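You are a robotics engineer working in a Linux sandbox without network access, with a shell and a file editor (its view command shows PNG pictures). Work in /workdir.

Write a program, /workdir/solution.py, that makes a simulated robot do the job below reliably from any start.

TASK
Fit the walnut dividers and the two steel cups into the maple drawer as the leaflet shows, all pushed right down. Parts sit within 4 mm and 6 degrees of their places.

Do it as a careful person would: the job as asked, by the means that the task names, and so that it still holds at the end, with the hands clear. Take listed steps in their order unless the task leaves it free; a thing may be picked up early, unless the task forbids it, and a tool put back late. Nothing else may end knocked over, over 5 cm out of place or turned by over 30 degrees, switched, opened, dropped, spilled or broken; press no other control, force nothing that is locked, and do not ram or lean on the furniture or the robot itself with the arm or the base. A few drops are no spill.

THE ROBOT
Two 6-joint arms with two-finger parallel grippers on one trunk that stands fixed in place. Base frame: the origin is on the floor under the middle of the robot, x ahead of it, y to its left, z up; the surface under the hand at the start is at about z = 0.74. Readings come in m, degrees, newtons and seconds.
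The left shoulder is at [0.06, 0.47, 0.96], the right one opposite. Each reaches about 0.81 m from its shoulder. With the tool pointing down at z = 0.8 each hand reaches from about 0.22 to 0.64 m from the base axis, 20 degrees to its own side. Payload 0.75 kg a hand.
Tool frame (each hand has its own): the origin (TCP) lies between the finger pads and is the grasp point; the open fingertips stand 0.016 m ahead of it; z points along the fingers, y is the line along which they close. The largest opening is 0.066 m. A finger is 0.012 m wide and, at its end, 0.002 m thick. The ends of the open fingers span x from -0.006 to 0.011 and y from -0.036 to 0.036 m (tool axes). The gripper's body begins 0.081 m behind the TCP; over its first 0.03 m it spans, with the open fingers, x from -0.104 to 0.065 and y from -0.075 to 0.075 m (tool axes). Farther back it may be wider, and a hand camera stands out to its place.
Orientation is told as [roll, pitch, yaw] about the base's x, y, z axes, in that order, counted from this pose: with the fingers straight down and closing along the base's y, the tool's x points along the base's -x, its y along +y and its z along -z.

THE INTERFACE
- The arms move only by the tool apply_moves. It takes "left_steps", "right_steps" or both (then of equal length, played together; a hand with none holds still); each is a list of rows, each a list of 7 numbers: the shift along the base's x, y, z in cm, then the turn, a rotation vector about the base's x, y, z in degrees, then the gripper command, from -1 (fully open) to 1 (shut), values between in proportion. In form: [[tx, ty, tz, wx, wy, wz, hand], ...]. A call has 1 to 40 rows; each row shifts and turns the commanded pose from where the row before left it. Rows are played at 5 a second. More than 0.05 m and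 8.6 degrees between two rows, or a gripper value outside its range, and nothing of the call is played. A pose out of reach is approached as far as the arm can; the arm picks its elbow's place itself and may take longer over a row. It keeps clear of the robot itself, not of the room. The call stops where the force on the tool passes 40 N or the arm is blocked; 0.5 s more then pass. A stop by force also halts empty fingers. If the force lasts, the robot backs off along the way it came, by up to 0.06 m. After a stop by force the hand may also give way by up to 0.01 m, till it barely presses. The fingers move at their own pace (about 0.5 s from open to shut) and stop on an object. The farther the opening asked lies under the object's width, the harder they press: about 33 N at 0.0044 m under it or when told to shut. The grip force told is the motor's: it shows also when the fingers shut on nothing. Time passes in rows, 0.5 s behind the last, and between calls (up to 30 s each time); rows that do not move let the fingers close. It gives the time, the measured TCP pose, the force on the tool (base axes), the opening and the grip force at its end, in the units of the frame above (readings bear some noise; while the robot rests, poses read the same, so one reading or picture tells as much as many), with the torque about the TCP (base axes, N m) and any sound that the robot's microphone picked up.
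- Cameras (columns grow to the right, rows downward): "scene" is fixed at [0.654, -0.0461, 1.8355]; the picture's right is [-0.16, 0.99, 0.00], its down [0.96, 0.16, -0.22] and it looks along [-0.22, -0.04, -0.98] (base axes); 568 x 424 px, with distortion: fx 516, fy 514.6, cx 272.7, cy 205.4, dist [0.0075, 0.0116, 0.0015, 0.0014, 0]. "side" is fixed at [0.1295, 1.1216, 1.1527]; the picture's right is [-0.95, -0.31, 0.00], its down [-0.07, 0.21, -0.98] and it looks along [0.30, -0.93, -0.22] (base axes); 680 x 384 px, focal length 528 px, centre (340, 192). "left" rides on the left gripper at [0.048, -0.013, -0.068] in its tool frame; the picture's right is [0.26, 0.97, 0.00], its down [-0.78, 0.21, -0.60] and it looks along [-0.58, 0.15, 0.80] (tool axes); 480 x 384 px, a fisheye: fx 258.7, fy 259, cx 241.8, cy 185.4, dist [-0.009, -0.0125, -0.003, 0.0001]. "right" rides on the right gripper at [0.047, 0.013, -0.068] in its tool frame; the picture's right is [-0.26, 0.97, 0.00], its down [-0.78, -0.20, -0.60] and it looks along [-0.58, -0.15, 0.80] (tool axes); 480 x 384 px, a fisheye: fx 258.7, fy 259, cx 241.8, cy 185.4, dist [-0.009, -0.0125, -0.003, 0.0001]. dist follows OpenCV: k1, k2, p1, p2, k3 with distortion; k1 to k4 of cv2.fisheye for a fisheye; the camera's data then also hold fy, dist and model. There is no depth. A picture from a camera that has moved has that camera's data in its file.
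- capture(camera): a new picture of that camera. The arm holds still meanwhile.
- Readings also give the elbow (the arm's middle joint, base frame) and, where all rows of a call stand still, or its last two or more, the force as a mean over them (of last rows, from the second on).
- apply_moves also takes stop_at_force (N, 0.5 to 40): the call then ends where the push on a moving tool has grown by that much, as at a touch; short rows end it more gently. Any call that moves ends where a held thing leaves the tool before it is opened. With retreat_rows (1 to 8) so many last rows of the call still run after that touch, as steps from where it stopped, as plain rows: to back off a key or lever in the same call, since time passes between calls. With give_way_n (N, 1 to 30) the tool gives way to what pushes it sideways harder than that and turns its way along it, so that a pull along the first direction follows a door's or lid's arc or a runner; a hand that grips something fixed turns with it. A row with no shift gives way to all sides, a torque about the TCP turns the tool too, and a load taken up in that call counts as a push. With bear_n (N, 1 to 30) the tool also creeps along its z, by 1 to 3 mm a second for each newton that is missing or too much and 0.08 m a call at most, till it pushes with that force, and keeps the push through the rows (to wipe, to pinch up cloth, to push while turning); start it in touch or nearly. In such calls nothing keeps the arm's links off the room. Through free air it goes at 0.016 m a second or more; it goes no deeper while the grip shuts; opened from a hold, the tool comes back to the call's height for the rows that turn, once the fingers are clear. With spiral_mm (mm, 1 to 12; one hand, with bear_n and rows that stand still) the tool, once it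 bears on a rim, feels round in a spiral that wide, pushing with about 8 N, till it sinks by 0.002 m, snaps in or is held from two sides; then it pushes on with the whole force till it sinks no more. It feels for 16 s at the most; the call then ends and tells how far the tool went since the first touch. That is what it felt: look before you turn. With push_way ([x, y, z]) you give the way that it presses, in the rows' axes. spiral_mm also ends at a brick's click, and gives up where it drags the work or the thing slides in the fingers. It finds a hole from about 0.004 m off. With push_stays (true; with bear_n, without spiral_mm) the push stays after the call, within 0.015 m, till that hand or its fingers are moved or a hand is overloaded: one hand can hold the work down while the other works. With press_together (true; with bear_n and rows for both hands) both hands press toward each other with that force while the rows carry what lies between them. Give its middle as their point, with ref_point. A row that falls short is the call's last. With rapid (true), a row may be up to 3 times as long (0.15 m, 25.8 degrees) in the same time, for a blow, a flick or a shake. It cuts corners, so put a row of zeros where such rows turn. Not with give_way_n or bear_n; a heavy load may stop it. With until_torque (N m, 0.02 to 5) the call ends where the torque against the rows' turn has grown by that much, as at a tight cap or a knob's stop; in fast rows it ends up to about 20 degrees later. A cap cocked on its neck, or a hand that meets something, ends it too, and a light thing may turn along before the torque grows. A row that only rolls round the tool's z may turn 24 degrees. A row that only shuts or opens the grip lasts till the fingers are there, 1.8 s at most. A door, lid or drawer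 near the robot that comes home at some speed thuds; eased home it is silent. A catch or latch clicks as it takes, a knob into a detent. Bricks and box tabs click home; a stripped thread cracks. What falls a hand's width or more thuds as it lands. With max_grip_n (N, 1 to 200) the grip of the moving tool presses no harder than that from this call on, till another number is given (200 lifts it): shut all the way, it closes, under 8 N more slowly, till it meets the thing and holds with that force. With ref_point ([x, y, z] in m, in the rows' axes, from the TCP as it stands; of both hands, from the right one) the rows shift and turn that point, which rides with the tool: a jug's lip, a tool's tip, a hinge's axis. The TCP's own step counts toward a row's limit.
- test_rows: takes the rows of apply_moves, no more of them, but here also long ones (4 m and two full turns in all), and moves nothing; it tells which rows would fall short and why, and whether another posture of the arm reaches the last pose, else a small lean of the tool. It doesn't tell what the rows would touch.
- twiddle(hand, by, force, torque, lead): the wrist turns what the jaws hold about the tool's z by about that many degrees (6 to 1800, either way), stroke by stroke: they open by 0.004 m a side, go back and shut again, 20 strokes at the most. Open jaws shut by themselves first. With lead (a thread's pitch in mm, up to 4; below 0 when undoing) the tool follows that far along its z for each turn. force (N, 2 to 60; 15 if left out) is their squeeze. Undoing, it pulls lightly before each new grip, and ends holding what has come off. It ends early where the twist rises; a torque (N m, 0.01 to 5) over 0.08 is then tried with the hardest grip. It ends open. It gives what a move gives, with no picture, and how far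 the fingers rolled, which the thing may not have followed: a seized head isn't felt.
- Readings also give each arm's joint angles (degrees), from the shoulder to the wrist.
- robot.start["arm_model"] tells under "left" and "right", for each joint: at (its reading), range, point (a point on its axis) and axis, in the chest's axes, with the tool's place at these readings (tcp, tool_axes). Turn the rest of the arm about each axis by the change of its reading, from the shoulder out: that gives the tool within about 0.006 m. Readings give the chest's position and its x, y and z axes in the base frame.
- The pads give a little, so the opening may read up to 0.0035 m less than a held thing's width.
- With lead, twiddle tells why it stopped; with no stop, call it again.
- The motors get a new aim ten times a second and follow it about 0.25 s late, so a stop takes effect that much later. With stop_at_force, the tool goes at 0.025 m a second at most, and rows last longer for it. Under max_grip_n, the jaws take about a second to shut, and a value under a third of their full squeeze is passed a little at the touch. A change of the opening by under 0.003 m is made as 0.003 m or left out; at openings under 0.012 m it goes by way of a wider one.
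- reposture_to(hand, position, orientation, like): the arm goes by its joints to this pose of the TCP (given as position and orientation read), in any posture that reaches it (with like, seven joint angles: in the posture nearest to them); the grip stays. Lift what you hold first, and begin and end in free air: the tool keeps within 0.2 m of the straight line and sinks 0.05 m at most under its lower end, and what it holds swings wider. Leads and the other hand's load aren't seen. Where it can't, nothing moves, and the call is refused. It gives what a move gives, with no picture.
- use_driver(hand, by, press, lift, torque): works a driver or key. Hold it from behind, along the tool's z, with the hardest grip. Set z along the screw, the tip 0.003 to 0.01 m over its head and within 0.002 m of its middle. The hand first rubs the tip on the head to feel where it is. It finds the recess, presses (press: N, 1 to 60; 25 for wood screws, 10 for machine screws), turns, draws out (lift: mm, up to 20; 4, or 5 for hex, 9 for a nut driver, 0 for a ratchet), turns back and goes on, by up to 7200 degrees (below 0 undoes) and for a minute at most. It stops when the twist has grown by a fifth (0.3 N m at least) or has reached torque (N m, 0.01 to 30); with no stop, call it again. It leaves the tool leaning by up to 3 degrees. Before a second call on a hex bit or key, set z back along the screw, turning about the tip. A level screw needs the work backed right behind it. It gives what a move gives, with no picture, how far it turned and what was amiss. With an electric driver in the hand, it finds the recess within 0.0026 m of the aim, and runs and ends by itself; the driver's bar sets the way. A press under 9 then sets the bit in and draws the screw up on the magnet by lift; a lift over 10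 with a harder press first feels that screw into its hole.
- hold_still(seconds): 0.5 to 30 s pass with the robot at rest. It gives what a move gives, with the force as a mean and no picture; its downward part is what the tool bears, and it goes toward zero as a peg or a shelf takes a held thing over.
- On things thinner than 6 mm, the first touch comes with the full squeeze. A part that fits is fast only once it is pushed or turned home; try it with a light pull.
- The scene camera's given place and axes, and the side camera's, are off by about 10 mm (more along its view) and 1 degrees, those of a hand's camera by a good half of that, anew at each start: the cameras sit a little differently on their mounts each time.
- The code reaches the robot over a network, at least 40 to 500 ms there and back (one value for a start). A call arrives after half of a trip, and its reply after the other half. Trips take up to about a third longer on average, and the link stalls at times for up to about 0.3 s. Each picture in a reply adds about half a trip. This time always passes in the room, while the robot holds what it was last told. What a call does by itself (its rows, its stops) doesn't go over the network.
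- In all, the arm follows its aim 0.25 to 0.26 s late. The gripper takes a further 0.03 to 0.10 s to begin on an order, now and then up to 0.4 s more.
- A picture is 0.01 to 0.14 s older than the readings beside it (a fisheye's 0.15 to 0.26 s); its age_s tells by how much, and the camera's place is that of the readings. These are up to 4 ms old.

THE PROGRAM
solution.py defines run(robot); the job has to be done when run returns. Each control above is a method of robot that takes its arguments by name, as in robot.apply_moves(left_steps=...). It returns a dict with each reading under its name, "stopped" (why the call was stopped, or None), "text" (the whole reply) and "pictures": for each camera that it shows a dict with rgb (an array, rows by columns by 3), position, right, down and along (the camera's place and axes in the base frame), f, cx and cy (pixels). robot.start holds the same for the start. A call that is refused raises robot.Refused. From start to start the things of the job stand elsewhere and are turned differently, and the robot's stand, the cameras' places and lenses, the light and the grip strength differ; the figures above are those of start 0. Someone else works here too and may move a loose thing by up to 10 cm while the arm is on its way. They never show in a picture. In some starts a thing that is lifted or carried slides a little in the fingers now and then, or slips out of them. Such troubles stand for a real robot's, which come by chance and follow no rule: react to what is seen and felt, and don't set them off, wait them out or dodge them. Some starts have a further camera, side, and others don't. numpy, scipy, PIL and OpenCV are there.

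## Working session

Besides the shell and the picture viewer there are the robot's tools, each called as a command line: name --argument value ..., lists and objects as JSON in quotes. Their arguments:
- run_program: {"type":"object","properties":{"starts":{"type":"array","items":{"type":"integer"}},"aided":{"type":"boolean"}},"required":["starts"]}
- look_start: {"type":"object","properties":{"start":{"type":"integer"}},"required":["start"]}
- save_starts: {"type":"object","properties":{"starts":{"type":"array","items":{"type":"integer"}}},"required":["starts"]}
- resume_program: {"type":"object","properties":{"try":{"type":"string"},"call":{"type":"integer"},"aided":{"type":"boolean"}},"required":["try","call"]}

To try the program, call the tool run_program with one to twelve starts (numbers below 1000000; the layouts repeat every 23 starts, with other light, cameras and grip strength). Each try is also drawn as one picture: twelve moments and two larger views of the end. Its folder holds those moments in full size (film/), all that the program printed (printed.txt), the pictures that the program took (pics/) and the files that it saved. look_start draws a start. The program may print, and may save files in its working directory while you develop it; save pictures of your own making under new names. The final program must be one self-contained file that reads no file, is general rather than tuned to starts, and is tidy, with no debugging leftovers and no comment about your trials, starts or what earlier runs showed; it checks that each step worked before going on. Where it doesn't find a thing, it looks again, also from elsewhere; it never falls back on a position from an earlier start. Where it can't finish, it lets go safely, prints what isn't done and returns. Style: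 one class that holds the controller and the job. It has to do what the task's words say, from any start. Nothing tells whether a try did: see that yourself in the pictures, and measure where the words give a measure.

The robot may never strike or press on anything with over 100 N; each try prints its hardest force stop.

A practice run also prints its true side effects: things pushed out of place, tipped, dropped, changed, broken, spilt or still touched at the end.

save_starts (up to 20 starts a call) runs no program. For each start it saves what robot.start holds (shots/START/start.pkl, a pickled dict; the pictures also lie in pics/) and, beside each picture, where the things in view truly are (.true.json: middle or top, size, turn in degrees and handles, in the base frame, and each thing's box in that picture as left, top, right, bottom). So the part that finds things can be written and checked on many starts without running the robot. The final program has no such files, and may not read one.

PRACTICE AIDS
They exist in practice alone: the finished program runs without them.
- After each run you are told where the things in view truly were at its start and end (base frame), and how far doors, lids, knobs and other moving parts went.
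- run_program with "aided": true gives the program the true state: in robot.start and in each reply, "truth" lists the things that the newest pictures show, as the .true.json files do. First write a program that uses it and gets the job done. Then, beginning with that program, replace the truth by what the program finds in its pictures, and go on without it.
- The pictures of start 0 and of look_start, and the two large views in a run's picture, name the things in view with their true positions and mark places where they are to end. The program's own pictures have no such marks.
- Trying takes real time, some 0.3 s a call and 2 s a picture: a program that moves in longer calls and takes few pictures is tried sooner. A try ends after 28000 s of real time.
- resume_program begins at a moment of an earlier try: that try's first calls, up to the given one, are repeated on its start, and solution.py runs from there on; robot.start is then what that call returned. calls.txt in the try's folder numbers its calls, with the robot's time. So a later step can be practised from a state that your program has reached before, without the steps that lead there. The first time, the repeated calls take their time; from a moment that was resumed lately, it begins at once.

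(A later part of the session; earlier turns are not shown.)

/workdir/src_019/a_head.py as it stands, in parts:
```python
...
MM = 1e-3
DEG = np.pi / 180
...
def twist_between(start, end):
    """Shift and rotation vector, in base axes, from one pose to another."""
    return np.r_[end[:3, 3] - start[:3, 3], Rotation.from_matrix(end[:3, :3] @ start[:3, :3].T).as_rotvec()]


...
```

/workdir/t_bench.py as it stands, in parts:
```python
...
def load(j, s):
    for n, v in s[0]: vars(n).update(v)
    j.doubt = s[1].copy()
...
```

```bash
cd /workdir; cat src/f_job.py
```

```text
    # Looking: the estimate is confirmed before each step, and what is not there is sought.

    def loosen(self, thing, amount):
        """Allows that a thing has moved by about amount mm in the ways that are open to it."""
        if thing.parent in self.arms:
            across = np.abs(thing.local[1, :3])
            shifts, turns = 1 - 0.92 * across, 0.08 + 1.4 * across
        elif thing.parent is None:
            shifts, turns = (1, 1, 0), (0, 0, 1.5 if thing.kind == "cup" else 0.3)
        elif thing.parent is self.drawer:
            shifts, turns = (0.15, 0.1, 1), (0.15, 30 / PART_SIZES[thing.kind][0], 0.05)
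        else:
            shifts, turns = (1, 0.5, 0.05), (1.2, 0.05, 0.2)
        self.unsettle(thing, amount * np.array(shifts), amount * np.array(turns))

    @staticmethod
    def enough(thing):
        """The share of a thing's edges that a picture has to show."""
        return 0.52 if thing.kind == "cup" else 0.62

    def confirm(self, shot, thing, amounts=(0, 4, 12)):
        """Fits a thing to a picture, as having been moved by one of amounts if that suits better; tells whether it is there."""
        before = self.remember()
        best, least = before, self.enough(thing)
        for amount in amounts[:None if thing.parent else 2]:
            self.recall(before)
            self.loosen(thing, amount)
            share = self.fit(shot, self.family(thing))
            if share > least + 0.008 * amount:
                best, least = self.remember(), share + 0.07
            if least > 0.85:
                break
        self.recall(best)
        return best is not before

    def look(self, arm, part, slip=1.0):
        """Fits the drawer and a part that is going into it to the pictures of both hands; tells whether the part was seen."""
        self.loosen(self.drawer, 0.2)
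        self.loosen(part, slip)
        side, own = (self.shoot(each.camera) for each in (self.other(arm), arm))
        if not any([self.confirm(shot, self.drawer) for shot in (side, own)]):
            raise Setback("the drawer is not where it was")
        seen = self.confirm(side, part, (0, 4, 12, 20))
        return self.confirm(own, part, (0,) if seen else (0, 4, 12)) or seen

    def seek(self, thing, closely=False):
        """Finds a thing with the scene camera, or else with the free hands from several places."""
        if not closely and self.locate(thing, self.shoot(self.scene)):
            return
        for y, arm in product((0.1, 0.4, -0.1), self.arms):
            if not arm.held:
                self.travel(arm, shift(0.33, y * arm.side, 1.04) @ turn(y=np.pi))
                if self.locate(thing, self.shoot(arm.camera)):
                    return self.park(arm)
        raise Failure(f"the {NAMES[thing.kind]} was not found")

    def survey(self):
        """Finds all things from above, then lets each hand's camera see the drawer."""
        for arm in self.arms:
            self.park(arm)
        shot = self.shoot(self.scene)
        self.outline_table(shot)
        for kind in ("drawer", *RESTS, "cup", "cup"):
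            thing = self.add(kind, None, shift(z=-1), 0, 0)
            if kind == "drawer":
                self.drawer = thing
            elif kind == "cup":
                self.parts.append(thing)
            elif kind in RESTS:
                self.parts += [self.add(each, thing, shift(x * MM, y * MM, 31 * MM), (1, 0.4, 0.2), (0.5, 0.1, 0.2))
                               for each, x, y in RESTS[kind][1]]
            self.seek(thing)
            if kind == "drawer":
                self.place_leaflet(shot)
        for arm in self.arms:
            shots = [self.shoot(arm.camera, self.robot.start["pictures"][arm.name])]
            for back, aside, height, yaw in ((0.14, 0.1, 1.0, 0), (0.08, 0.06, 0.93, -30)):
                self.travel(arm, shift(self.drawer.pose[0, 3] - back, self.drawer.pose[1, 3] + aside * arm.side, height)
                            @ turn(z=yaw * DEG * arm.side) @ turn(y=np.pi))
                shots.append(self.shoot(arm.camera))
                if len(shots) == 2:
                    self.calibrate(arm.camera, shots)
                if not self.confirm(shots[-1], self.drawer):
                    self.park(arm)
                    self.seek(self.drawer)
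            self.park(arm)

    # The job.

    def take(self, arm, part, grip, away):
        """Comes at a part from the direction away, closes on it by the given grip and checks the hold."""
        self.open_to(arm, openings(grip.width)[0])
        self.travel(arm, shift(*away * 65 * MM) @ part.pose @ grip.pose)
        rest = part.parent if part.parent and part.parent.kind in RESTS else None
        for thing in filter(None, (rest, part)):
            self.loosen(thing, 2)
        for step, height in enumerate((28 * MM, 0, 0)):
            shot = self.shoot(arm.camera)
            if rest and len(self.family(rest)) > 1:
                self.confirm(shot, rest)
            elif part.parent in self.arms and not step:
                self.confirm(shot, self.drawer, (0,))
            if not self.confirm(shot, part) and step < 2:
                self.shunned.append(grip.pose)
                raise Setback(f"the {NAMES[part.kind]} is not where it should be")
            goal = shift(*away * height) @ part.pose @ grip.pose
            if np.linalg.norm(twist_between(arm.pose, goal)[:3]) > 2 * MM:
                self.slide(arm, goal)
        self.open_to(arm, 0)
        if abs(arm.gap - grip.width + 1.5 * MM) > 3 * MM:
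            raise Setback(f"the {arm.name} hand missed the {NAMES[part.kind]}")
        error = twist_between(inverse(grip.pose), inverse(arm.pose) @ part.pose) * [1, 0, 1, 0, 1, 0]
        across = np.abs(grip.pose[:3, 1])
        self.settle(part, arm, motion(error, inverse(grip.pose)[:3, 3]) @ inverse(grip.pose), 1.2 - 0.9 * across, 0.4 + 1.1 * across)
        arm.held, arm.width, arm.intended = part, grip.width, grip.pose
        if part in self.things:
            self.things.remove(part)

    def pick(self, plan):
        arm = plan.giver
        plan.part.home = plan.part.parent, plan.part.local
        self.take(arm, plan.part, plan.first, np.array([0, 0, 1.0]))
        self.slide(arm, shift(z=70 * MM) @ arm.pose)
        if not self.holds(arm):
            raise Setback(f"the {NAMES[plan.part.kind]} did not come along")

    def holds(self, arm):
        """Sees how the part sits in the hand, and tells whether it is there: by the opening, unless it is too thin."""
        self.loosen(arm.held, 1.5)
        seen = self.confirm(self.shoot(arm.camera), arm.held)
        return arm.gap > max(arm.width - 4.5 * MM, 0.4 * MM) or seen and arm.width < 5 * MM

    def hand_over(self, plan):
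        giver, taker, part = plan.giver, plan.taker, plan.part
        self.travel(giver, plan.meeting @ inverse(part.local))
        self.take(taker, part, plan.second, -(part.pose @ plan.second.pose)[:3, 2])
        giver.held = None
        self.open_to(giver, openings(giver.width)[1] + 6 * MM)
        self.slide(giver, giver.pose @ shift(z=-70 * MM))
        self.park(giver)
        if not self.holds(taker):
            raise Setback(f"the {NAMES[part.kind]} did not change hands")

    def offsets(self, part, local):
        """Where a part's two lower ends are from their seats: along, across and up."""
        length, _, height = np.array(PART_SIZES[part.kind]) * MM
        ends = np.array([[-length / 2, 0, -height / 2], [length / 2, 0, -height / 2]])
        return apply(inverse(self.drawer.pose @ local) @ part.pose, ends) - ends

    def wiggle(self, arm, seat, ends, goal, size):
        """Lowers the held part from the heights of its ends to goal, circling so that it drops in where it can."""
        length, _, tall = np.array(PART_SIZES[arm.held.kind]) * MM
        slope = np.clip(ends[0] - ends[1], -4 * MM, 4 * MM)
        poses, rows = [], 36
        for row, height in enumerate(np.linspace(ends.max() - abs(slope) / 2, goal, rows), 1):
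            swing = size * min(1, row / 3, (rows - row) / 3)
            foot = shift(0.8 * swing * np.sin(row * 0.8), swing * np.sin(row * 1.2), height - tall / 2)
            poses.append(foot @ turn(y=slope / length * (1 - row / rows), z=swing / max(length, 0.12) * np.sin(row * 0.5)) @ shift(z=tall / 2))
        self.follow(arm, self.drawer.pose @ seat.local @ np.array(poses) @ inverse(arm.held.local), pressing=True)

    def lower(self, arm, seat, height, pressing=False):
        """Takes the held part straight to a height over its seat."""
        self.slide(arm, self.drawer.pose @ seat.local @ shift(z=height) @ inverse(arm.held.local), (5 if pressing else 10) * MM, pressing)

    def sink(self, arm, seat):
        """Works the held part down past each edge on which it may catch; tells whether it got all the way."""
        part, stalls = arm.held, 0
        bottom = max(seat.lift - MM, 0) or -4 * MM
        for _ in range(16):
            ends = self.offsets(part, seat.local)[:, 2]
            top = ends.max()
            if ends.mean() < seat.lift + 1.5 * MM and top < seat.lift + 4 * MM:
                return True
            if stalls > 3:
                break
            gate = max(gate for gate in (*seat.place.gates, -1) if gate < top + FLARE + 2 * MM)
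            if stalls or top < gate + 9 * MM:
                goal = max(np.clip(gate - FLARE - 5 * MM, top - 15 * MM, top - 8 * MM), bottom)
                self.wiggle(arm, seat, ends + MM, goal, (1.3 + 0.4 * stalls) * MM)
                words = f"wiggle{stalls}"
            else:
                goal = max(ends.mean() - 22 * MM, gate + 3 * MM, bottom)
                self.lower(arm, seat, goal, pressing=True)
                words = "down"
            self.look(arm, part)
            self.report(arm, part, seat, words)
            stalls = stalls + 1 if self.offsets(part, seat.local)[:, 2].max() > goal + max(0.33 * (top - goal), 4 * MM) else 0
        return False

    def insert(self, arm, seat):
        part, place = arm.held, seat.place
        mouth = self.drawer.pose @ seat.local @ shift(z=place.mouth)
        self.travel(arm, shift(z=HOVER) @ mouth @ inverse(part.local))
        self.watch(self.other(arm), mouth[:3, 3], mouth[:3, 1], place.mouth + HOVER)
        if not self.look(arm, part, 3):
            raise Setback(f"the {NAMES[part.kind]} is not seen in the hand")
        for _ in range(2):
            for height in (14 * MM, 4 * MM):
                self.lower(arm, seat, place.mouth + height)
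                self.look(arm, part)
                self.report(arm, part, seat, "hover")
            if self.sink(arm, seat):
                break
        else:
            raise Setback(f"the {NAMES[part.kind]} did not go in")
        self.open_to(arm, openings(arm.width)[1])
        arm.held, place.part, place.local, self.shunned = None, part, seat.local, []
        self.settle(part, self.drawer, seat.local, (0.6, 0.4, 0), (0.5, 0, 0.2))
        self.slide(arm, shift(z=75 * MM) @ arm.pose)
        self.look(arm, part, 2)
        self.report(arm, part, seat, "seated")
        self.judge(place)

    def judge(self, place):
        """Counts a place as open again if its part stands proud."""
        part = place.part
        if self.offsets(part, place.local)[:, 2].max() > 3 * MM:
            place.part = None
            self.settle(part, None, part.pose, 2, 1)
            raise Setback(f"the {NAMES[part.kind]} is not right down")

    def report(self, *what):
        pass

    def advance(self, kind):
        """Takes the next part of a kind one step on: into a hand, into the other hand or into the drawer."""
        if not self.drawn and not self.reachable(kind):
            self.drawn = True
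            self.draw_nearer()
        plan = self.plan(kind)
        self.report(plan)
        if not plan.giver.held:
            self.pick(plan)
        elif plan.taker is not plan.giver:
            self.hand_over(plan)
        else:
            self.insert(plan.taker, plan.seat)

    def back_off(self):
        """Takes the hands out of what they have reached into, and the empty ones out of the way."""
        for arm in sorted(self.arms, key=lambda arm: bool(arm.held)):
            if arm.held and not self.holds(arm):
                print(f"the {NAMES[arm.held.kind]} has left the {arm.name} hand")
                self.lost, arm.held = arm.held, None
                self.settle(self.lost, None, shift(z=-1), 0, 0)
            if not arm.held and arm.grip > 0.99:
                self.open_to(arm, min(arm.gap + 14 * MM, FULL_GAP))
            posture = [arm.angles + arm.errors]
            if not arm.held and self.apart(arm, posture) < 25 * MM:
                self.slide(arm, arm.pose @ shift(z=-60 * MM))
            elif min(self.clearance(*piece)[0] for piece in self.pieces(arm, posture)) < 25 * MM:
                self.slide(arm, frame(arm.pose[:3, :3], np.r_[arm.pose[:2, 3], TABLE + 0.17]))
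            if not arm.held:
                self.park(arm)

    def retrieve(self, part, shot):
        """Finds a part that has left the hand, where it was taken from or elsewhere."""
        self.settle(part, *part.home, 1, 1)
        if self.confirm(shot, part):
            self.things += [part] * (part.parent is None)
        elif part.kind == "cup":
            self.seek(part)
        else:
            raise Failure(f"the {NAMES[part.kind]} was dropped")

    def recover(self, kind):
        """Sees where everything is now; the drawer and the parts of a kind have to be found."""
        self.back_off()
        shot = self.shoot(self.scene)
        if self.lost:
            self.retrieve(self.lost, shot)
            self.lost = None
        for thing in list(self.things):
            if thing.kind != "leaflet" and self.family(thing):
                self.loosen(thing, 2)
                if thing.kind == kind and len(self.shunned) > 2:
                    self.seek(thing, closely=True)
                elif not self.confirm(shot, thing):
                    if thing is self.drawer or kind in [part.kind for part in self.family(thing)]:
                        self.seek(thing)
                    else:
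                        self.locate(thing, shot)

    def draw_nearer(self):
        """Hooks a hand behind the drawer's near wall and draws it a little towards the robot."""
        walls = np.array([(-HALF_U - WALL, 0, PLATE), (HALF_U, 0, RIM), (0, HALF_V, RIM), (0, -HALF_V, RIM)]) * MM
        hook = shift(*min(apply(self.drawer.pose, walls), key=lambda point: point[0])) @ shift(32 * MM, 0, 3 * MM) @ turn(y=np.pi)
        arm = min(self.arms, key=lambda arm: strain(arm, hook) + strain(arm, shift(-0.06) @ hook) + 100 * bool(arm.held))
        self.open_to(arm, 0)
        self.travel(arm, shift(z=60 * MM) @ hook)
        self.confirm(self.shoot(arm.camera), self.drawer)
        for x, z in ((0, 0), (-62, 0), (-45, 0), (-45, 70)):
            self.slide(arm, shift(x * MM, 0, z * MM) @ hook, 6 * MM, pressing=True)
        self.drawer.local = shift(-38 * MM) @ self.drawer.local
        self.loosen(self.drawer, 8)
        self.refresh()
        self.open_to(arm, FULL_GAP)
        if not self.confirm(self.shoot(arm.camera), self.drawer):
            raise Setback("the drawer is not where it was drawn to")

    def set_down(self, arm):
        """Stands what a hand holds on a free spot of the table."""
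        part = arm.held
        height = PART_SIZES[part.kind][2] / 2 * MM
        spots = CHART[::10, ::10]
        poses = np.array([shift(*spot) @ turn(z=yaw * DEG) @ shift(z=height) for spot, yaw in
                          product(spots[self.on_table(spots, 65 * MM)], range(0, 360, 30))])
        tools, table = poses @ inverse(part.local), [node for node in self.nodes if node.kind == "table"]
        room = np.minimum(self.clearance(part.shape, poses, table), self.clearance(hand_shape(FULL_GAP), tools))
        costs = strain(arm, tools) + strain(arm, shift(z=0.1) @ tools) - np.minimum(room, 25 * MM) / (5 * MM)
        best = np.argmin(costs + np.linalg.norm(poses[:, :2, 3] - self.drawer.pose[:2, 3], axis=1))
        self.travel(arm, shift(z=0.1) @ tools[best])
        self.slide(arm, tools[best], 10 * MM, pressing=True)
        self.open_to(arm, openings(arm.width)[0])
        arm.held = None
        self.settle(part, None, poses[best], 3, 2)
        self.slide(arm, shift(z=0.1) @ arm.pose)

    def fit_all(self):
        """Fills the places in the leaflet's order, through a few setbacks for each if need be."""
        tries, troubled = Counter(), False
        while place := next((place for place in self.places if not place.part), None):
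            stage = sum(bool(place.part) for place in self.places)
            tries[stage] += 1
            if tries[stage] > 12:
                raise Failure(f"a {NAMES[place.kind]} could not be fitted")
            try:
                if troubled:
                    self.recover(place.kind)
                troubled = False
                self.advance(place.kind)
            except Setback as setback:
                print(f"{setback}; looking again")
                self.report(setback)
                tries[stage] += 1
                troubled = True

    def run(self):
        try:
            self.survey()
            self.fit_all()
        except Failure as failure:
            missing = ", ".join(NAMES[place.kind] for place in self.places if not place.part)
            print(f"Stopped because {failure}. Not fitted: {missing}.")
        for step, arm in product((self.set_down, self.park), self.arms):
            if step == self.park or arm.held:
                with suppress(Failure):
                    step(arm)
```

```bash
cd /workdir; cat ov.py; cat ov2.py; cat t_mock.py; cat lg.sh; ls runs | tail -30; du -sh runs; df -h . | tail -1
```

```text
"""ov.py RUN fit# fit# ... [-s scale] [-c cols] [-r] : overlays of the estimate after each fit (state before next fit if same picture, else refit)"""
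import sys, pickle, json, glob, os, importlib.util
import numpy as np, cv2
from PIL import Image
import solution as S
from solution import *
def load_pic(run, n):
    fs = sorted(f for f in glob.glob(f'{run}/pics/*.png') if not os.path.basename(f).startswith('000'))
    return fs[n - 1]
def pic(f):
    d = json.load(open(f[:-4] + '.json')); d['rgb'] = np.array(Image.open(f).convert('RGB')); return d
def restore(run, snaps, i):
    sn = pickle.loads(snaps[i])
    j = S.DrawerFitter.__new__(S.Dev); j.shapes = make_shapes(); j.snaps = []; j.moves = []
    j.nodes = [Record(**n) for n in sn['nodes']]; j.doubt = sn['doubt'].astype(float); j.doubt = (j.doubt + j.doubt.T) / 2
    w, V = np.linalg.eigh(j.doubt); j.doubt = (V * np.maximum(w, 1e-14)) @ V.T
    for n in j.nodes:
        n.parent = None if n.parent is None else j.nodes[n.parent]; n.shape = j.shapes.get(n.kind)
    j.arms = [n for n in j.nodes if n.kind == 'hand']
    for a in j.arms:
        a.camera = [n for n in j.nodes if n.parent is a and n.kind == 'camera'][0]
        a.held = ([n for n in j.nodes if n.parent is a and n.kind != 'camera'] + [None])[0]
    j.drawer = ([n for n in j.nodes if n.kind == 'drawer'] + [None])[0]; j.parts = [n for n in j.nodes if n.kind in PART_SIZES]
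    j.robot = Record(pics=0, calls=0); j.refresh()
    cam = j.nodes[sn['cam']]
    f = load_pic(run, sn['pic']) if sn['pic'] else f'{run}/pics/000_{cam.name}.png'
    return j, j.shoot(cam, pic(f)), [j.nodes[b] for b in sn['bodies']], f
def draw(j, shot, bodies, scale=2, lines=True, gamma=0.7):
    im = cv2.resize((255 * (shot.picture['rgb'] / 255.) ** gamma).astype('u1'), None, fx=scale, fy=scale, interpolation=cv2.INTER_CUBIC)
    if lines:
        e = j.outline(shot, bodies, 5)
        if len(e.pixels):
            _, st, ex, hid = j.candidates(shot, e, 3); ok = ((st > .25) & (abs(ex) < 1)).any(1)
            for p, o, h in zip(e.pixels, ok, hid):
                cv2.circle(im, tuple(np.round(((p + .5) * scale - .5) * 16).astype(int)), 14, (0, 255, 0) if o else (0, 120, 255) if h < .5 else (255, 0, 0), -1, cv2.LINE_AA, 4)
    return im[::-1, ::-1].copy() if shot.camera.parent else im
def sheet(ims, cols, out):
    h = max(i.shape[0] for i in ims); w = max(i.shape[1] for i in ims); rows = -(-len(ims) // cols)
    o = np.zeros((rows * h, cols * w, 3), 'u1')
    for k, i in enumerate(ims): o[k // cols * h:k // cols * h + i.shape[0], k % cols * w:k % cols * w + i.shape[1]] = i
    Image.fromarray(o).save(out)
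if __name__ == '__main__':
    import argparse
    ap = argparse.ArgumentParser(); ap.add_argument('run'); ap.add_argument('fits', nargs='+', type=int); ap.add_argument('-s', type=float, default=2); ap.add_argument('-c', type=int, default=2)
    ap.add_argument('-r', action='store_true'); ap.add_argument('-b', action='store_true'); ap.add_argument('-a', action='store_true'); a = ap.parse_args()
    run = glob.glob(f'runs/{a.run}*')[0]; snaps = pickle.load(open(run + '/snaps.pkl', 'rb'))[0]; ims = []
    for i in a.fits:
        j, shot, bodies, f = restore(run, snaps, i)
        if not a.b and not a.r: j.fit(shot, bodies, 0.001)
        im = draw(j, shot, [j.drawer] + j.parts if a.a else bodies, a.s, not a.r)
        cv2.putText(im, f'#{i} {os.path.basename(f)}', (5, 15), 0, .5, (255, 255, 0)); ims.append(im)
    sheet(ims, a.c, 'tmp/ov.png')
"""ov2.py RUN:fit[b|r|a] ... : overlays from several runs"""
from ov import *
import solution; solution.VERBOSE = False; solution.LOG[0] = open('/dev/null', 'w')
ims = []; cache = {}; scale = float(os.environ.get('S', 1.3))
for arg in sys.argv[1:]:
    r, i = arg.split(':'); flags = i.lstrip('0123456789'); i = int(i[:len(i) - len(flags)])
    run = 'runs/' + r.replace('_', '_start'); snaps = cache.setdefault(run, None) or pickle.load(open(run + '/snaps.pkl', 'rb'))[0]; cache[run] = snaps
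    j, shot, bodies, f = restore(run, snaps, i)
    if 'b' not in flags and 'r' not in flags: (j.confirm(shot, bodies[0] if len(bodies) == 1 or bodies[0].kind == 'drawer' else bodies[0].parent) if 'c' in flags else j.fit(shot, bodies))
    im = draw(j, shot, [j.drawer] + j.parts if 'a' in flags else bodies, scale, 'r' not in flags)
    cv2.putText(im, f'{arg} {os.path.basename(f)}', (5, 15), 0, .5, (255, 255, 0)); ims.append(im)
sheet(ims, int(os.environ.get('C', 3)), 'tmp/ov.png')
import sys, json, pickle, time, traceback; from solution import *
import solution; solution.VERBOSE = False
class Mock:
    def __init__(s, st):
        s.start = st; s.pose = {n: DrawerFitter.reading(st, n) for n in ('left', 'right')}; s.gap = dict(left=.066, right=.066); s.t = 0; s.width = dict(left=0, right=0)
    def apply_moves(s, **k):
        for n in s.pose:
            for r in k.get(n + '_steps', []):
                assert np.linalg.norm(r[:3]) <= 5 and np.linalg.norm(r[3:6]) <= 8.6, r
                s.pose[n] = motion(np.r_[np.array(r[:3]) / 100, np.radians(r[3:6])], s.pose[n][:3, 3]) @ s.pose[n]; s.t += .2
                s.gap[n] = max((1 - r[6]) / 2 * .066, s.width[n])
        s.t += 1; o = dict(stopped=None, time=s.t, text='')
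        for n in s.pose:
            o[n + '_position'] = s.pose[n][:3, 3]; o[n + '_orientation'] = Rotation.from_matrix(s.pose[n][:3, :3] @ np.diag([-1., 1, -1])).as_euler('xyz', degrees=True)
            o[n + '_finger_gap'] = s.gap[n]; o[n + '_wrist_force'] = [0, 0, 0]; o[n + '_gripper_force'] = 30
        return o
class M(Dev):
    blind = False
    def shoot(s, camera, picture=None):
        if s.blind: s.robot.pics += 1; return None
        return super().shoot(camera, picture)
    def fit(s, shot, bodies, *a, **k):
        return 1.0 if s.blind else super().fit(shot, bodies)
    def take(s, arm, part, grip, *a):
        s.robot.robot.width[arm.name] = max(grip.width - MM, 0); return super().take(arm, part, grip, *a)
    def draw_nearer(s): s.log.append('DRAW'); super().draw_nearer()
    def report(s, plan, *a):
        if isinstance(plan, Exception): raise RuntimeError(repr(plan))
        if a: return
        if V: super().report(plan)
        if plan.giver.held: s.log.append('%s%s%.1f/%s' % ('>' if plan.taker is not plan.giver else '', plan.taker.name[0], plan.cost, plan.seat and round(plan.seat.lift / MM)))
        else: s.log.append('|%s:%s' % (plan.part.kind[:2] + 'w' * bool(plan.first.width < .003), plan.giver.name[0]))
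    def watch(s, arm, target, facing, *a):
        super().watch(arm, target, facing, *a); l = target - arm.camera.pose[:3, 3]; d = np.linalg.norm(l)
        s.log[-1] += '(%.0f,%.0f)' % (d * 100, np.degrees(np.arccos(abs(l @ facing) / d)))
def mk(s):
    st = pickle.load(open(f'shots/{s}/start.pkl', 'rb')); th = json.load(open(f'shots/{s}/pics/000_scene.true.json'))['things']
    for c in ('left', 'right'): th += [t for t in json.load(open(f'shots/{s}/pics/000_{c}.true.json'))['things'] if t['centre'] not in [u['centre'] for u in th]]
    st['truth'] = th
    return M(Mock(st))
V = '-v' in sys.argv
if __name__ == '__main__':
    solution.FRICTION[:] = 1e-6; solution.SAG[:] = 0; solution.DRAG[:] = 0
    for s in [int(a) for a in sys.argv[1:] if a != '-v'] or range(23):
        j = mk(s); j.log = []; t0 = time.time()
        import io, contextlib
        with contextlib.redirect_stdout(io.StringIO()): j.truth_survey()
        j.blind = True; j.survey = lambda: [j.park(a) for a in j.arms]
        try: j.run()
        except Exception as e: j.log.append('FAIL ' + repr(e) + ' ' + '>'.join(f.name for f in traceback.extract_tb(e.__traceback__)[2:]))
        print(s, 'sim %.0f pics %d cpu %.0f' % (j.robot.time, j.robot.pics, time.time() - t0), ' '.join(j.log).replace(' |', '|'), flush=True)
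#!/bin/sh
# lg.sh RUN_START [tail]
grep -v "fit#\|REFUSED" runs/${1%%_*}_start${1##*_}/log.txt | sed 's/  */ /g; s/\[ /[/g; s/ \]/]/g' | tail -${2:-1000}
012_start54
015_start55
015_start56
015_start57
015_start58
015_start59
015_start60
015_start61
015_start62
015_start63
015_start64
015_start65
015_start66
016_start78
016_start82
017_start206
017_start209
018_start206
019_start230
019_start233
019_start236
019_start237
019_start240
019_start241
019_start242
019_start244
019_start245
019_start246
019_start249
019_start252
3.0G	runs
/dev/vda        252G  4.8G   77G   6% /
```

View /workdir/start0/pics/000_scene.png

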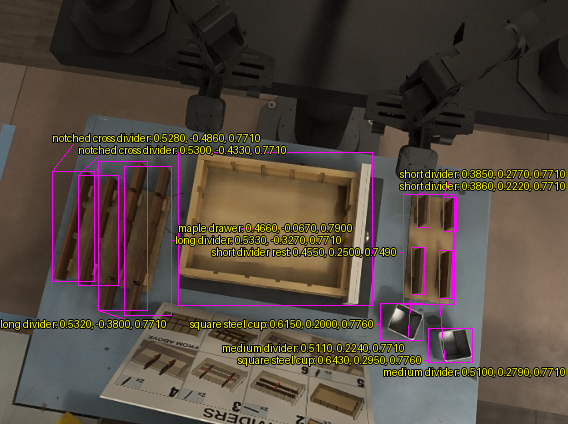

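```bash
cd /workdir; ./lg.sh 019_249 12; echo ----; ./lg.sh 019_252 400 | grep -n "PLAN\|SETB\|seated\|locate" | cut -c1-170 | tail -30; echo ---; cat runs/019_start252/printed.txt; echo; ./lg.sh 019_245 400 | grep -B8 -A10 "did not go in" | cut -c1-150 | head -50
```

```text
locate drawer scene True [0.53, 0.33, 0.28] [450.6 -60.4 740.] -85
locate long rest scene True [0.52, 0.43, 0.33, 0.32] [524.8 -383.1 740.] -2
locate short rest scene True [0.71, 0.56] [428.9 221.7 740.] -3
locate cup scene True [0.1, 0.06] [627.2 230.4 776.] 70
locate cup scene True [0.06] [739.4 222.1 776.] 8
[20 69s] PLAN long pick cost 0.1 right at=0,0 w=12 lean=0 cam=-1 lift 0 [0. -49.4]
[30 86s] PLAN long held cost 0.0 right at=1,-0 w=12 lean=-0 cam=-1 lift 0 [0. -49.4]
[38 109s] hover long [-1.7 -0.3 78.] [-1.7 0.1 80.] F [-1.1 0.3 -0.6] inhand [0.5 0. -1.6 -0.2 -0.4 -0.]
[41 111s] hover long [-1.2 0.5 68.7] [-1.2 0.5 70.3] F [-0.2 0.1 0.3] inhand [1. 0.1 -1.8 -0.3 -0.3 -0.]
[44 120s] wiggle0 long [1.7 0.2 53.3] [1.7 0.3 54.1] F [-2.1 -3.5 -0.8] inhand [0.7 0.1 -1.6 -0.4 -0.6 -0.]
 STOPPED 45 stopped in row 4 (right hand): the held thing left the tool; the commanded pose is now the measured one
[45 122s] SETBACK the right arm was stopped: stopped in row 4 (right hand): the held thing left the tool; the commanded pose is now the measured one
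----
1:locate drawer scene True [0.47, 0.32, 0.28, 0.26] [535.4 -47.2 740.] 1
2:locate long rest scene True [0.55, 0.45, 0.34, 0.32] [560.2 -342.5 740.] 5
3:locate short rest scene True [0.7, 0.53] [465. 261.9 740.] -27
4:locate cup scene True [0.12, 0.11] [730.7 284.8 776.] 12
5:locate cup scene True [0.12] [645.4 343.6 776.] 37
6:[21 68s] PLAN long pick cost 1.1 right at=-10,0 w=12 lean=15 cam=-1 lift 0 [0. -49.4]
7:[31 84s] PLAN long held cost 0.5 right at=-9,-0 w=12 lean=15 cam=-1 lift 0 [0. -49.4]
14:[58 125s] seated long [0.9 -0.2 -0.2] [0.9 -0.3 -0.5] F [0.4 -0.1 -1.6] inhand 
15:[58 125s] PLAN long pick cost 2.8 right at=-20,0 w=12 lean=23 cam=-1 lift 0 [0. 18.8]
16:[68 138s] PLAN long held cost 1.6 right at=-20,-0 w=12 lean=23 cam=-1 lift 0 [0. 18.8]
23:[96 188s] seated long [0.7 -0.2 -0.] [0.7 -0.5 -0.7] F [0.1 1.8 -2.] inhand 
24:[105 206s] PLAN cross pick cost 0.1 right at=-10,0 w=7 lean=7 cam=-1 lift 0 [-91.6 0.]
25:[115 220s] SETBACK no hand can bring the notched cross divider to its place
26:[118 229s] SETBACK no hand can bring the notched cross divider to its place
27:[120 229s] SETBACK no hand can bring the notched cross divider to its place
28:[122 229s] SETBACK no hand can bring the notched cross divider to its place
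29:[124 229s] PLAN cross held cost 0.1 right at=-10,-0 w=7 lean=7 cam=-1 lift 0 [-91.6 0.]
37:[154 295s] seated cross [-0.1 -0.1 -0.1] [-0.1 -0.1 -0.3] F [1.3 1.3 -1.9] inhand 
38:[154 295s] SETBACK no hand can bring the notched cross divider to its place
39:[159 318s] SETBACK no hand can bring the notched cross divider to its place
40:[160 318s] SETBACK no hand can bring the notched cross divider to its place
41:[161 318s] SETBACK no hand can bring the notched cross divider to its place
42:[162 318s] SETBACK no hand can bring the notched cross divider to its place
43:[163 318s] SETBACK no hand can bring the notched cross divider to its place
---
no hand can bring the notched cross divider to its place; looking again
no hand can bring the notched cross divider to its place; looking again
no hand can bring the notched cross divider to its place; looking again
no hand can bring the notched cross divider to its place; looking again
no hand can bring the notched cross divider to its place; looking again
no hand can bring the notched cross divider to its place; looking again
no hand can bring the notched cross divider to its place; looking again
no hand can bring the notched cross divider to its place; looking again
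no hand can bring the notched cross divider to its place; looking again
no hand can bring the notched cross divider to its place; looking again
Stopped because a notched cross divider could not be fitted. Not fitted: notched cross divider, medium divider, medium divider, short divider, short divider, steel cup, steel cup.
placed 3 sim 318 real 457 cpu 45 pics 87

[210 529s] wiggle0 cross [1.6 0.4 50.9] [1.6 0.9 51.4] F [-2.3 2.4 0.2] inhand [-0.2 -0.4 -1.4 1. 1.5 -0.]
[213 539s] wiggle0 cross [1.5 0.4 40.4] [1.5 0.3 40.3] F [-3. 3.1 1.] inhand [-0.3 -0.4 -1.5 1. 1.6 0.]
[216 543s] down cross [0.6 0.4 28.4] [0.6 0.8 28.3] F [0.4 -0.2 1.7] inhand [-1. -0.4 -1.9 1. 1.5 0.1]
[219 553s] wiggle0 cross [-0.1 0.4 14.7] [-0.1 0.2 13.8] F [-4.4 4.8 1.9] inhand [-0.7 -0.4 -2. 1.1 1.4 0.1]
[222 557s] down cross [0.2 1.9 4.7] [0.2 -0.5 6.4] F [-12.7 9.6 21.1] inhand [-0.6 -0.4 -1.8 1.1 1.6 0.1]
[225 567s] wiggle1 cross [0.5 1.6 5.5] [0.4 -0.9 6.] F [-15.9 12.7 18.8] inhand [-0.4 -0.4 -1.6 1.1 1.6 0.]
[228 577s] wiggle2 cross [0.8 2.8 5.] [0.8 -1.3 6.3] F [-9.6 6.6 18.9] inhand [-0.3 -0.4 -1.5 1.2 1.6 -0.]
[231 588s] wiggle3 cross [1.1 2. 5.4] [1.1 -0.9 5.8] F [-11.6 8.4 22.3] inhand [-0.1 -0.5 -1.3 1.3 1.4 -0.1]
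[231 588s] SETBACK the notched cross divider did not go in
[235 601s] PLAN cross held cost 1.0 left at=-9,-0 w=7 lean=28 cam=+1 lift 0 [-91.6 0.]
[242 617s] hover cross [1.3 0.9 79.1] [1.3 1.8 79.3] F [-1.3 0.5 -0.1] inhand [0.1 -0.4 -1.4 1.3 0.8 -0.1]
[245 620s] hover cross [0.4 0.2 69.8] [0.4 0.5 69.7] F [0.2 -0.1 1.2] inhand [-0. -0.4 -1.4 1.2 0.8 -0.]
[248 631s] wiggle0 cross [1.3 0.5 54.3] [1.3 0.6 54.3] F [0.6 -0.4 0.2] inhand [-0.1 -0.4 -1.2 1.2 0.8 -0.]
[251 641s] wiggle0 cross [0.1 1.2 37.8] [0.1 0.9 37.4] F [-0.2 -0.2 0.9] inhand [-0.2 -0.4 -1.2 1.1 0.8 0.1]
[254 645s] down cross [-1. 0.9 25.8] [-1. 0.8 24.3] F [0. 0.2 0.7] inhand [-0.2 -0.4 -1.6 1.2 0.8 0.1]
[257 655s] wiggle0 cross [0.6 0.8 11.1] [0.6 0.4 10.9] F [0. 0.1 0.] inhand [0.1 -0.4 -1.5 1.2 0.8 0.1]
[260 659s] down cross [1.3 1.5 5.9] [1.3 -0.1 8.4] F [-12.8 9.7 23.2] inhand [0.3 -0.5 -1.4 1.3 0.9 0.]
[263 669s] wiggle1 cross [0.9 2.5 5.9] [0.8 -1.2 6.7] F [-14.4 12.8 22.] inhand [-0.3 -0.5 -1.6 1.3 0.7 -0.]
[266 679s] wiggle2 cross [1.3 2.8 5.7] [1.2 -1.4 7.] F [-17.7 14.7 24.5] inhand [-0.3 -0.5 -1.5 1.4 0.7 -0.1]
--
[281 718s] wiggle0 cross [1.3 0.5 49.4] [1.3 0.4 49.8] F [-4.9 3.5 0.6] inhand [-0.6 -0.4 -1.5 1.4 1.5 -0.1]
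[284 729s] wiggle0 cross [1.1 0.5 37.4] [1.1 0.5 37.9] F [-2.9 3.7 0.9] inhand [-1. -0.4 -1.4 1.4 1.8 -0.]
[287 733s] down cross [0.6 0.4 26.7] [0.6 0.8 25.8] F [-0.4 -0.4 1.5] inhand [-0.9 -0.4 -1.9 1.3 1.6 0.]
[290 743s] wiggle0 cross [0.6 0.8 12.2] [0.6 0.8 11.3] F [-0.5 -0.1 -0.2] inhand [-0.7 -0.4 -1.9 1.4 1.6 0.1]
[293 746s] down cross [0.9 1.8 4.4] [0.9 -0.5 7.] F [-12.9 8.6 24.1] inhand [-1. -0.4 -2.1 1.4 1.7 -0.]
[296 756s] wiggle1 cross [0.4 2.1 5.4] [0.3 -1. 5.9] F [-16.3 11.2 23.7] inhand [-1.4 -0.4 -2.2 1.5 1.3 -0.1]
[299 767s] wiggle2 cross [-0.2 2.7 5.2] [-0.2 -1.6 6.6] F [-14. 10.5 26.4] inhand [-2.1 -0.4 -2.8 1.5 1.2 -0.2]
[302 777s] wiggle3 cross [0.3 3.1 4.8] [0.2 -1.6 6.6] F [-13.5 9.7 26.3] inhand [-2.1 -0.4 -2.6 1.5 1.3 -0.2]
[302 777s] SETBACK the notched cross divider did not go in
[306 790s] PLAN cross held cost 1.2 left at=-7,-0 w=7 lean=29 cam=+1 lift 5 [-91.6 0.]
[313 806s] hover cross [-0.8 -0.8 78.9] [-0.8 -1.6 78.6] F [0.6 -0.6 0.4] inhand [-0.9 -0.3 -2. 1.5 0.4 -0.2]
[316 809s] hover cross [-0.6 -0.6 68.5] [-0.6 -2.3 67.6] F [0. -0.9 0.5] inhand [-1. -0.3 -1.8 1.5 0.3 -0.1]
[319 819s] wiggle0 cross [1.9 0.6 50.6] [1.7 0.3 58.9] F [-1.6 1.4 1.4] inhand [-1. -0.3 -1.9 1.5 2.3 -0.1]
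[322 830s] wiggle0 cross [1.4 0.5 49.9] [1.4 0.6 50.6] F [-3. 3.1 1.2] inhand [-1.1 -0.3 -1.9 1.5 2.3 -0.1]
[325 840s] wiggle0 cross [0. 0.6 36.] [0. 1.2 36.] F [-0.5 1. 0.2] inhand [-1.3 -0.3 -2. 1.4 2.3 -0.1]
[328 843s] down cross [-0.8 0.7 24.5] [-0.8 1.1 22.9] F [-2.1 1.4 0.8] inhand [-0.9 -0.3 -2.1 1.4 2.2 -0.]
[331 853s] wiggle0 cross [1. 0.6 13.] [1. 0.5 13.7] F [1.1 -0.6 0.9] inhand [-0.8 -0.3 -2.2 1.4 2.5 -0.1]
[334 857s] down cross [0.6 1.1 4.7] [0.6 0.6 6.] F [-4.2 2.8 6.] inhand [-0.9 -0.3 -2. 1.4 2.6 -0.1]
[338 862s] seated cross [-0. -0. -0.1] [-0. -0.2 -0.2] F [0.9 -0.8 -3.] inhand 
```

```bash
cd /workdir; ./lg.sh 019_240 8 | cut -c1-200; ls runs/019_start240 runs/019_start240/film; ls runs/019_start240/pics | grep png | tail -8; cat mont.py
```

```text
[183 428s] down cross [0. 1. 29.4] [0. -0.5 27.6] F [0.3 0.4 0.7] inhand [0.3 -0.3 -0.8 0.2 0. 0.1]
[186 438s] wiggle0 cross [1.5 0.8 15.4] [1.5 -0.4 15.4] F [-1. 0.7 2.1] inhand [0.1 -0.3 -0.9 0.2 0.1 0.1]
[189 441s] down cross [0.5 0.1 -0.5] [0.5 -1.3 -0.8] F [-4.3 -6. 5.3] inhand [0.3 -0.2 -1.1 0.2 0.2 0.1]
[193 447s] seated cross [-0.2 0.1 -0.3] [-0.2 -0.1 -0.2] F [-1.1 -1.6 -1.] inhand 
[193 447s] PLAN medium pick cost 4.3 left at=-35,0 w=7 lean=45 cam=+1 right at=5,-0 w=7 lean=-23 cam=+1
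[204 471s] PLAN medium held cost 2.9 left at=-35,0 w=7 lean=45 cam=+1 right at=5,-0 w=7 lean=-23 cam=+1
 STOPPED 207 stopped in row 8 (left hand): the held thing left the tool; the commanded pose is now the measured one
[207 490s] SETBACK the left arm was stopped: stopped in row 8 (left hand): the held thing left the tool; the commanded pose is now the measured one
runs/019_start240:
calls.txt
film
film.png
log.txt
pics
printed.txt
snaps.pkl
solution.py

runs/019_start240/film:
00_0s.png
01_18s.png
02_27s.png
03_55s.png
04_93s.png
05_131s.png
06_170s.png
07_224s.png
08_281s.png
09_337s.png
10_428s.png
11_500s.png
223_left.png
224_right.png
228_left.png
230_left.png
232_left.png
236_left.png
241_left.png
244_scene.png
import sys, cv2, numpy as np
# usage: mont.py out cols scale rot files...
out,cols,sc,rot=sys.argv[1],int(sys.argv[2]),float(sys.argv[3]),int(sys.argv[4])
ims=[]
for f in sys.argv[5:]:
    i=cv2.imread(f)
    if rot: i=i[::-1,::-1].copy()
    i=cv2.resize(i,None,fx=sc,fy=sc,interpolation=cv2.INTER_CUBIC if sc>1 else cv2.INTER_AREA)
    i=(255*(i/255.)**0.75).astype(np.uint8)
    cv2.putText(i,f.split('/')[-1][:-4],(4,14),0,0.5,(0,255,255),1)
    ims.append(i)
H=max(i.shape[0] for i in ims);W=max(i.shape[1] for i in ims)
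ims=[cv2.copyMakeBorder(i,0,H-i.shape[0],0,W-i.shape[1],0) for i in ims]
while len(ims)%cols: ims.append(np.zeros_like(ims[0]))
cv2.imwrite(out,np.vstack([np.hstack(ims[k:k+cols]) for k in range(0,len(ims),cols)]))
```

```bash
cd /workdir; R=runs/019_start240/pics; python mont.py tmp/m.png 3 1.1 1 $R/230_left.png $R/232_left.png $R/236_left.png $R/241_left.png; python - <<'E'
import cv2, numpy as np
m=cv2.imread('/workdir/tmp/m.png'); s=cv2.imread('/workdir/runs/019_start240/pics/244_scene.png')
s=(255*(s/255.)**.75).astype('u1')
h,w=m.shape[0]//2,m.shape[1]//3
m[h:,w:2*w]=cv2.resize(s,(w,h)); m[h:,2*w:]=cv2.resize(s[130:380,290:568],(w,h),interpolation=cv2.INTER_CUBIC)
cv2.imwrite('/workdir/tmp/m.png',m)
E
```

```text
(no output)
```

View /workdir/tmp/m.png

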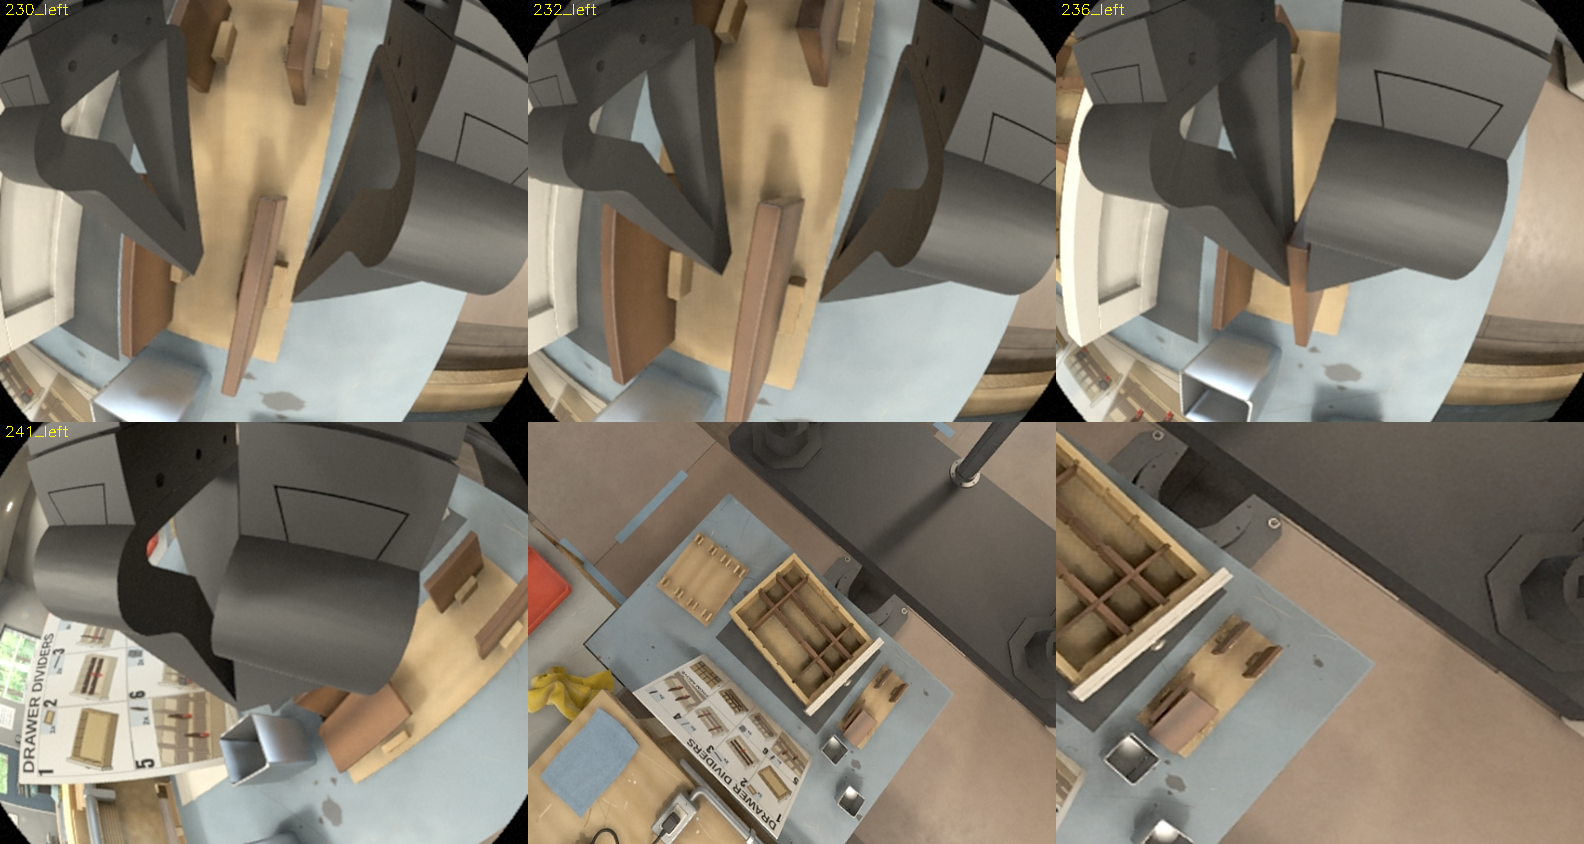

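```bash
cd /workdir; export OMP_NUM_THREADS=1 OPENBLAS_NUM_THREADS=1; cat t_mount.py | head -30; python - <<'E'
import pickle, glob, numpy as np, json
from ov import *
np.set_printoptions(precision=1, suppress=True, linewidth=200)
for run in sorted(glob.glob('runs/01[679]_start*')):
    try: snaps = pickle.load(open(run + '/snaps.pkl', 'rb'))[0]
    except Exception: continue
    out = []
    first = pickle.loads(snaps[0]); last = pickle.loads(snaps[-1])
    for name in ('left', 'right'):
        g = lambda sn: [n for n in sn['nodes'] if n['kind'] == 'camera' and n['name'] == name][0]['local']
        for s in snaps:
            sn = pickle.loads(s)
            if sn['nodes'][sn['cam']]['name'] == name: break
        out += [g(first)[:3, 3] / MM, (g(sn)[:3, 3] - g(first)[:3, 3]) / MM, twist_between(g(sn), g(last)) / np.repeat([MM, DEG], 3)]
    print(run[5:], *out)
E
```

```text
from ov import *
import solution; solution.VERBOSE = False; solution.LOG[0] = open('/dev/null', 'w')
for r in sys.argv[1:]:
    run = 'runs/' + r.replace('_', '_start'); snaps = pickle.load(open(run + '/snaps.pkl', 'rb'))[0]
    last = None; n = 0
    for i, s in enumerate(snaps):
        d = pickle.loads(s); b = d['nodes'][d['bodies'][0]]
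        if b['kind'] in ('cross', 'medium', 'long', 'short') and b['parent'] == d['nodes'][d['cam']]['parent'] and b['parent'] is not None and d['pic'] != last:
            last = d['pic']; n += 1
            if n % 4: continue
            j, shot, bodies, f = restore(run, snaps, i)
            m = j.remember(); s0 = j.fit(shot, bodies); j.recall(m)
            cam = shot.camera; c0 = cam.local.copy(); p0 = bodies[0].local.copy()
            j.unsettle(cam, 2, 0); s1 = j.fit(shot, bodies)
            print(r, i, cam.name, b['kind'], '%.2f %.2f' % (s0, s1), 'mount', c0[:3, 3] / MM, 'shift', twist_between(c0, cam.local) / np.repeat([MM, DEG], 3), 'gap %.1f' % (shot.gap / MM))
016_start78 [ 46.3 -11.9 -66.4] [12.6 -4.8 -8.7] [ 0.5 -0.9 -0.4 -0.4 -0.   0. ] [ 47.5  12.2 -67.5] [-1.1 -0.8 -3.2] [ 0.3  0.1  0.3 -0.3 -0.3  0.1]
016_start82 [ 48.  -12.9 -68.6] [ 2.2 -6.3 -2.3] [ 1.5  0.9  0.6  0.5 -1.1  0.2] [ 47.4  12.1 -67.6] [ 0.6  5.8 -6.8] [ 1.1 -0.8 -0.3 -0.8  0.1 -0.1]
017_start206 [ 47.3 -13.  -68.5] [ 4.4  4.6 -2.6] [-0.3 -1.1  0.2 -0.9  0.3 -0.1] [ 47.4  13.  -67.6] [-2.1 -3.5 -0.3] [ 0.3  0.3  0.8 -0.1 -0.2  0.2]
017_start209 [ 47.7 -12.9 -68.5] [ 0.5 -2.1 11.2] [-0.  -0.1 -0.1 -0.1  0.3 -0.1] [ 47.2  12.9 -67.4] [-1.7 -0.9  2.8] [-0.3  0.3 -0.6  0.2  0.4 -0.1]
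019_start230 [ 47.4 -13.3 -69.1] [3.3 2.7 1.5] [-0.2 -1.6  0.4 -0.2  0.1 -0.9] [ 47.3  12.9 -67.4] [-4.7 -1.9  1.3] [ 0.1  1.2  0.1  0.8 -0.   0. ]
019_start233 [ 47.7 -13.  -68.6] [-3.7 -0.3 -1.2] [ 0.6  0.5  0.1  0.5 -0.3 -0.2] [ 47.1  12.6 -67.8] [ 8.1 -4.2 -1.3] [-0.1 -0.2 -1.  -0.3  0.5  0.2]
019_start236 [ 47.9 -12.  -68.7] [-5.3  6.6 -1.2] [-2.9 -4.2  4.3 -0.7 -0.1 -0.5] [ 48.9  12.5 -66.3] [-8.1 -3.  -6. ] [ 0.5  0.8  0.3  0.5 -0.2  0.2]
019_start237 [ 47.9 -13.1 -68.8] [-6.2 -0.1  6.9] [ 0.3 -0.2 -0.3 -0.4  0.1 -0. ] [ 47.2  12.8 -67.4] [ 7.3  1.5 -2.1] [-0.2  0.7 -0.8  0.4  0.5  0.1]
019_start240 [ 47.2 -11.8 -68.9] [0. 0. 0.] [-5.2 -2.2 -1.6  0.6 -0.7 -0.3] [ 47.9  12.7 -67.2] [-0.9  1.  -2. ] [ 0.4 -0.2 -0.3 -0.5  0.2 -0. ]
019_start241 [ 47.4 -12.1 -68.8] [-4.9  6.6  4.8] [-0.7  0.5  2.3 -0.7  0.1  0.1] [ 48.1  12.3 -67.3] [-0.7  2.6 -9.3] [ 0.5 -0.8  0.3 -0.4 -0.1 -0.1]
019_start242 [ 47.4 -13.  -68.5] [-4.5 -1.7  9.9] [ 0.7 -0.9  0.9 -0.3 -0.4 -0.4] [ 47.6  12.8 -67.8] [-0.7  1.7 -0.1] [ 1.3  0.3  0.7 -0.3 -0.7  0.2]
019_start244 [ 47.5 -13.2 -69. ] [-1.4  3.3  2.4] [-0.1  0.6 -0.1  0.5  0.5  0.1] [ 47.   12.8 -67.7] [-4.2 -1.7 -1.6] [ 0.5  0.5  0.4  0.  -0.2  0.2]
019_start245 [ 42.5 -10.7 -62.2] [ 5.2 -9.9 -7.3] [ 3.   0.8 -3.8  0.1 -0.4 -0.2] [ 48.   12.4 -67.4] [-4.8 -1.1 -4.5] [-0.6 -1.6  2.   0.3 -0.1 -0.3]
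019_start246 [ 47.7 -12.3 -68.8] [-3.7  0.8  1.6] [-0.1 -0.4 -0.5 -0.1  0.4 -0.3] [ 47.6  12.  -67.1] [  5.4   4.8 -11.2] [ 0.4  0.7 -0.2 -0.3 -0.3  0.4]
019_start249 [ 47.7 -12.2 -68.6] [-6.   2.2  8.8] [ 0.9  0.5  0.6  0.2 -0.7  0.2] [ 48.1  12.5 -67.5] [-0.2 -5.6  2.7] [ 0.1 -0.   0.1 -0.1 -0.1  0.1]
019_start252 [ 47.1 -12.2 -68.5] [ 7.7 -1.2 -9.5] [-0.  -1.3  0.2 -0.8 -0.  -0.2] [ 47.9  12.8 -67.3] [-4.3 -9.1 -4.7] [-0.2  0.2 -0.   0.1  0.3 -0. ]
```

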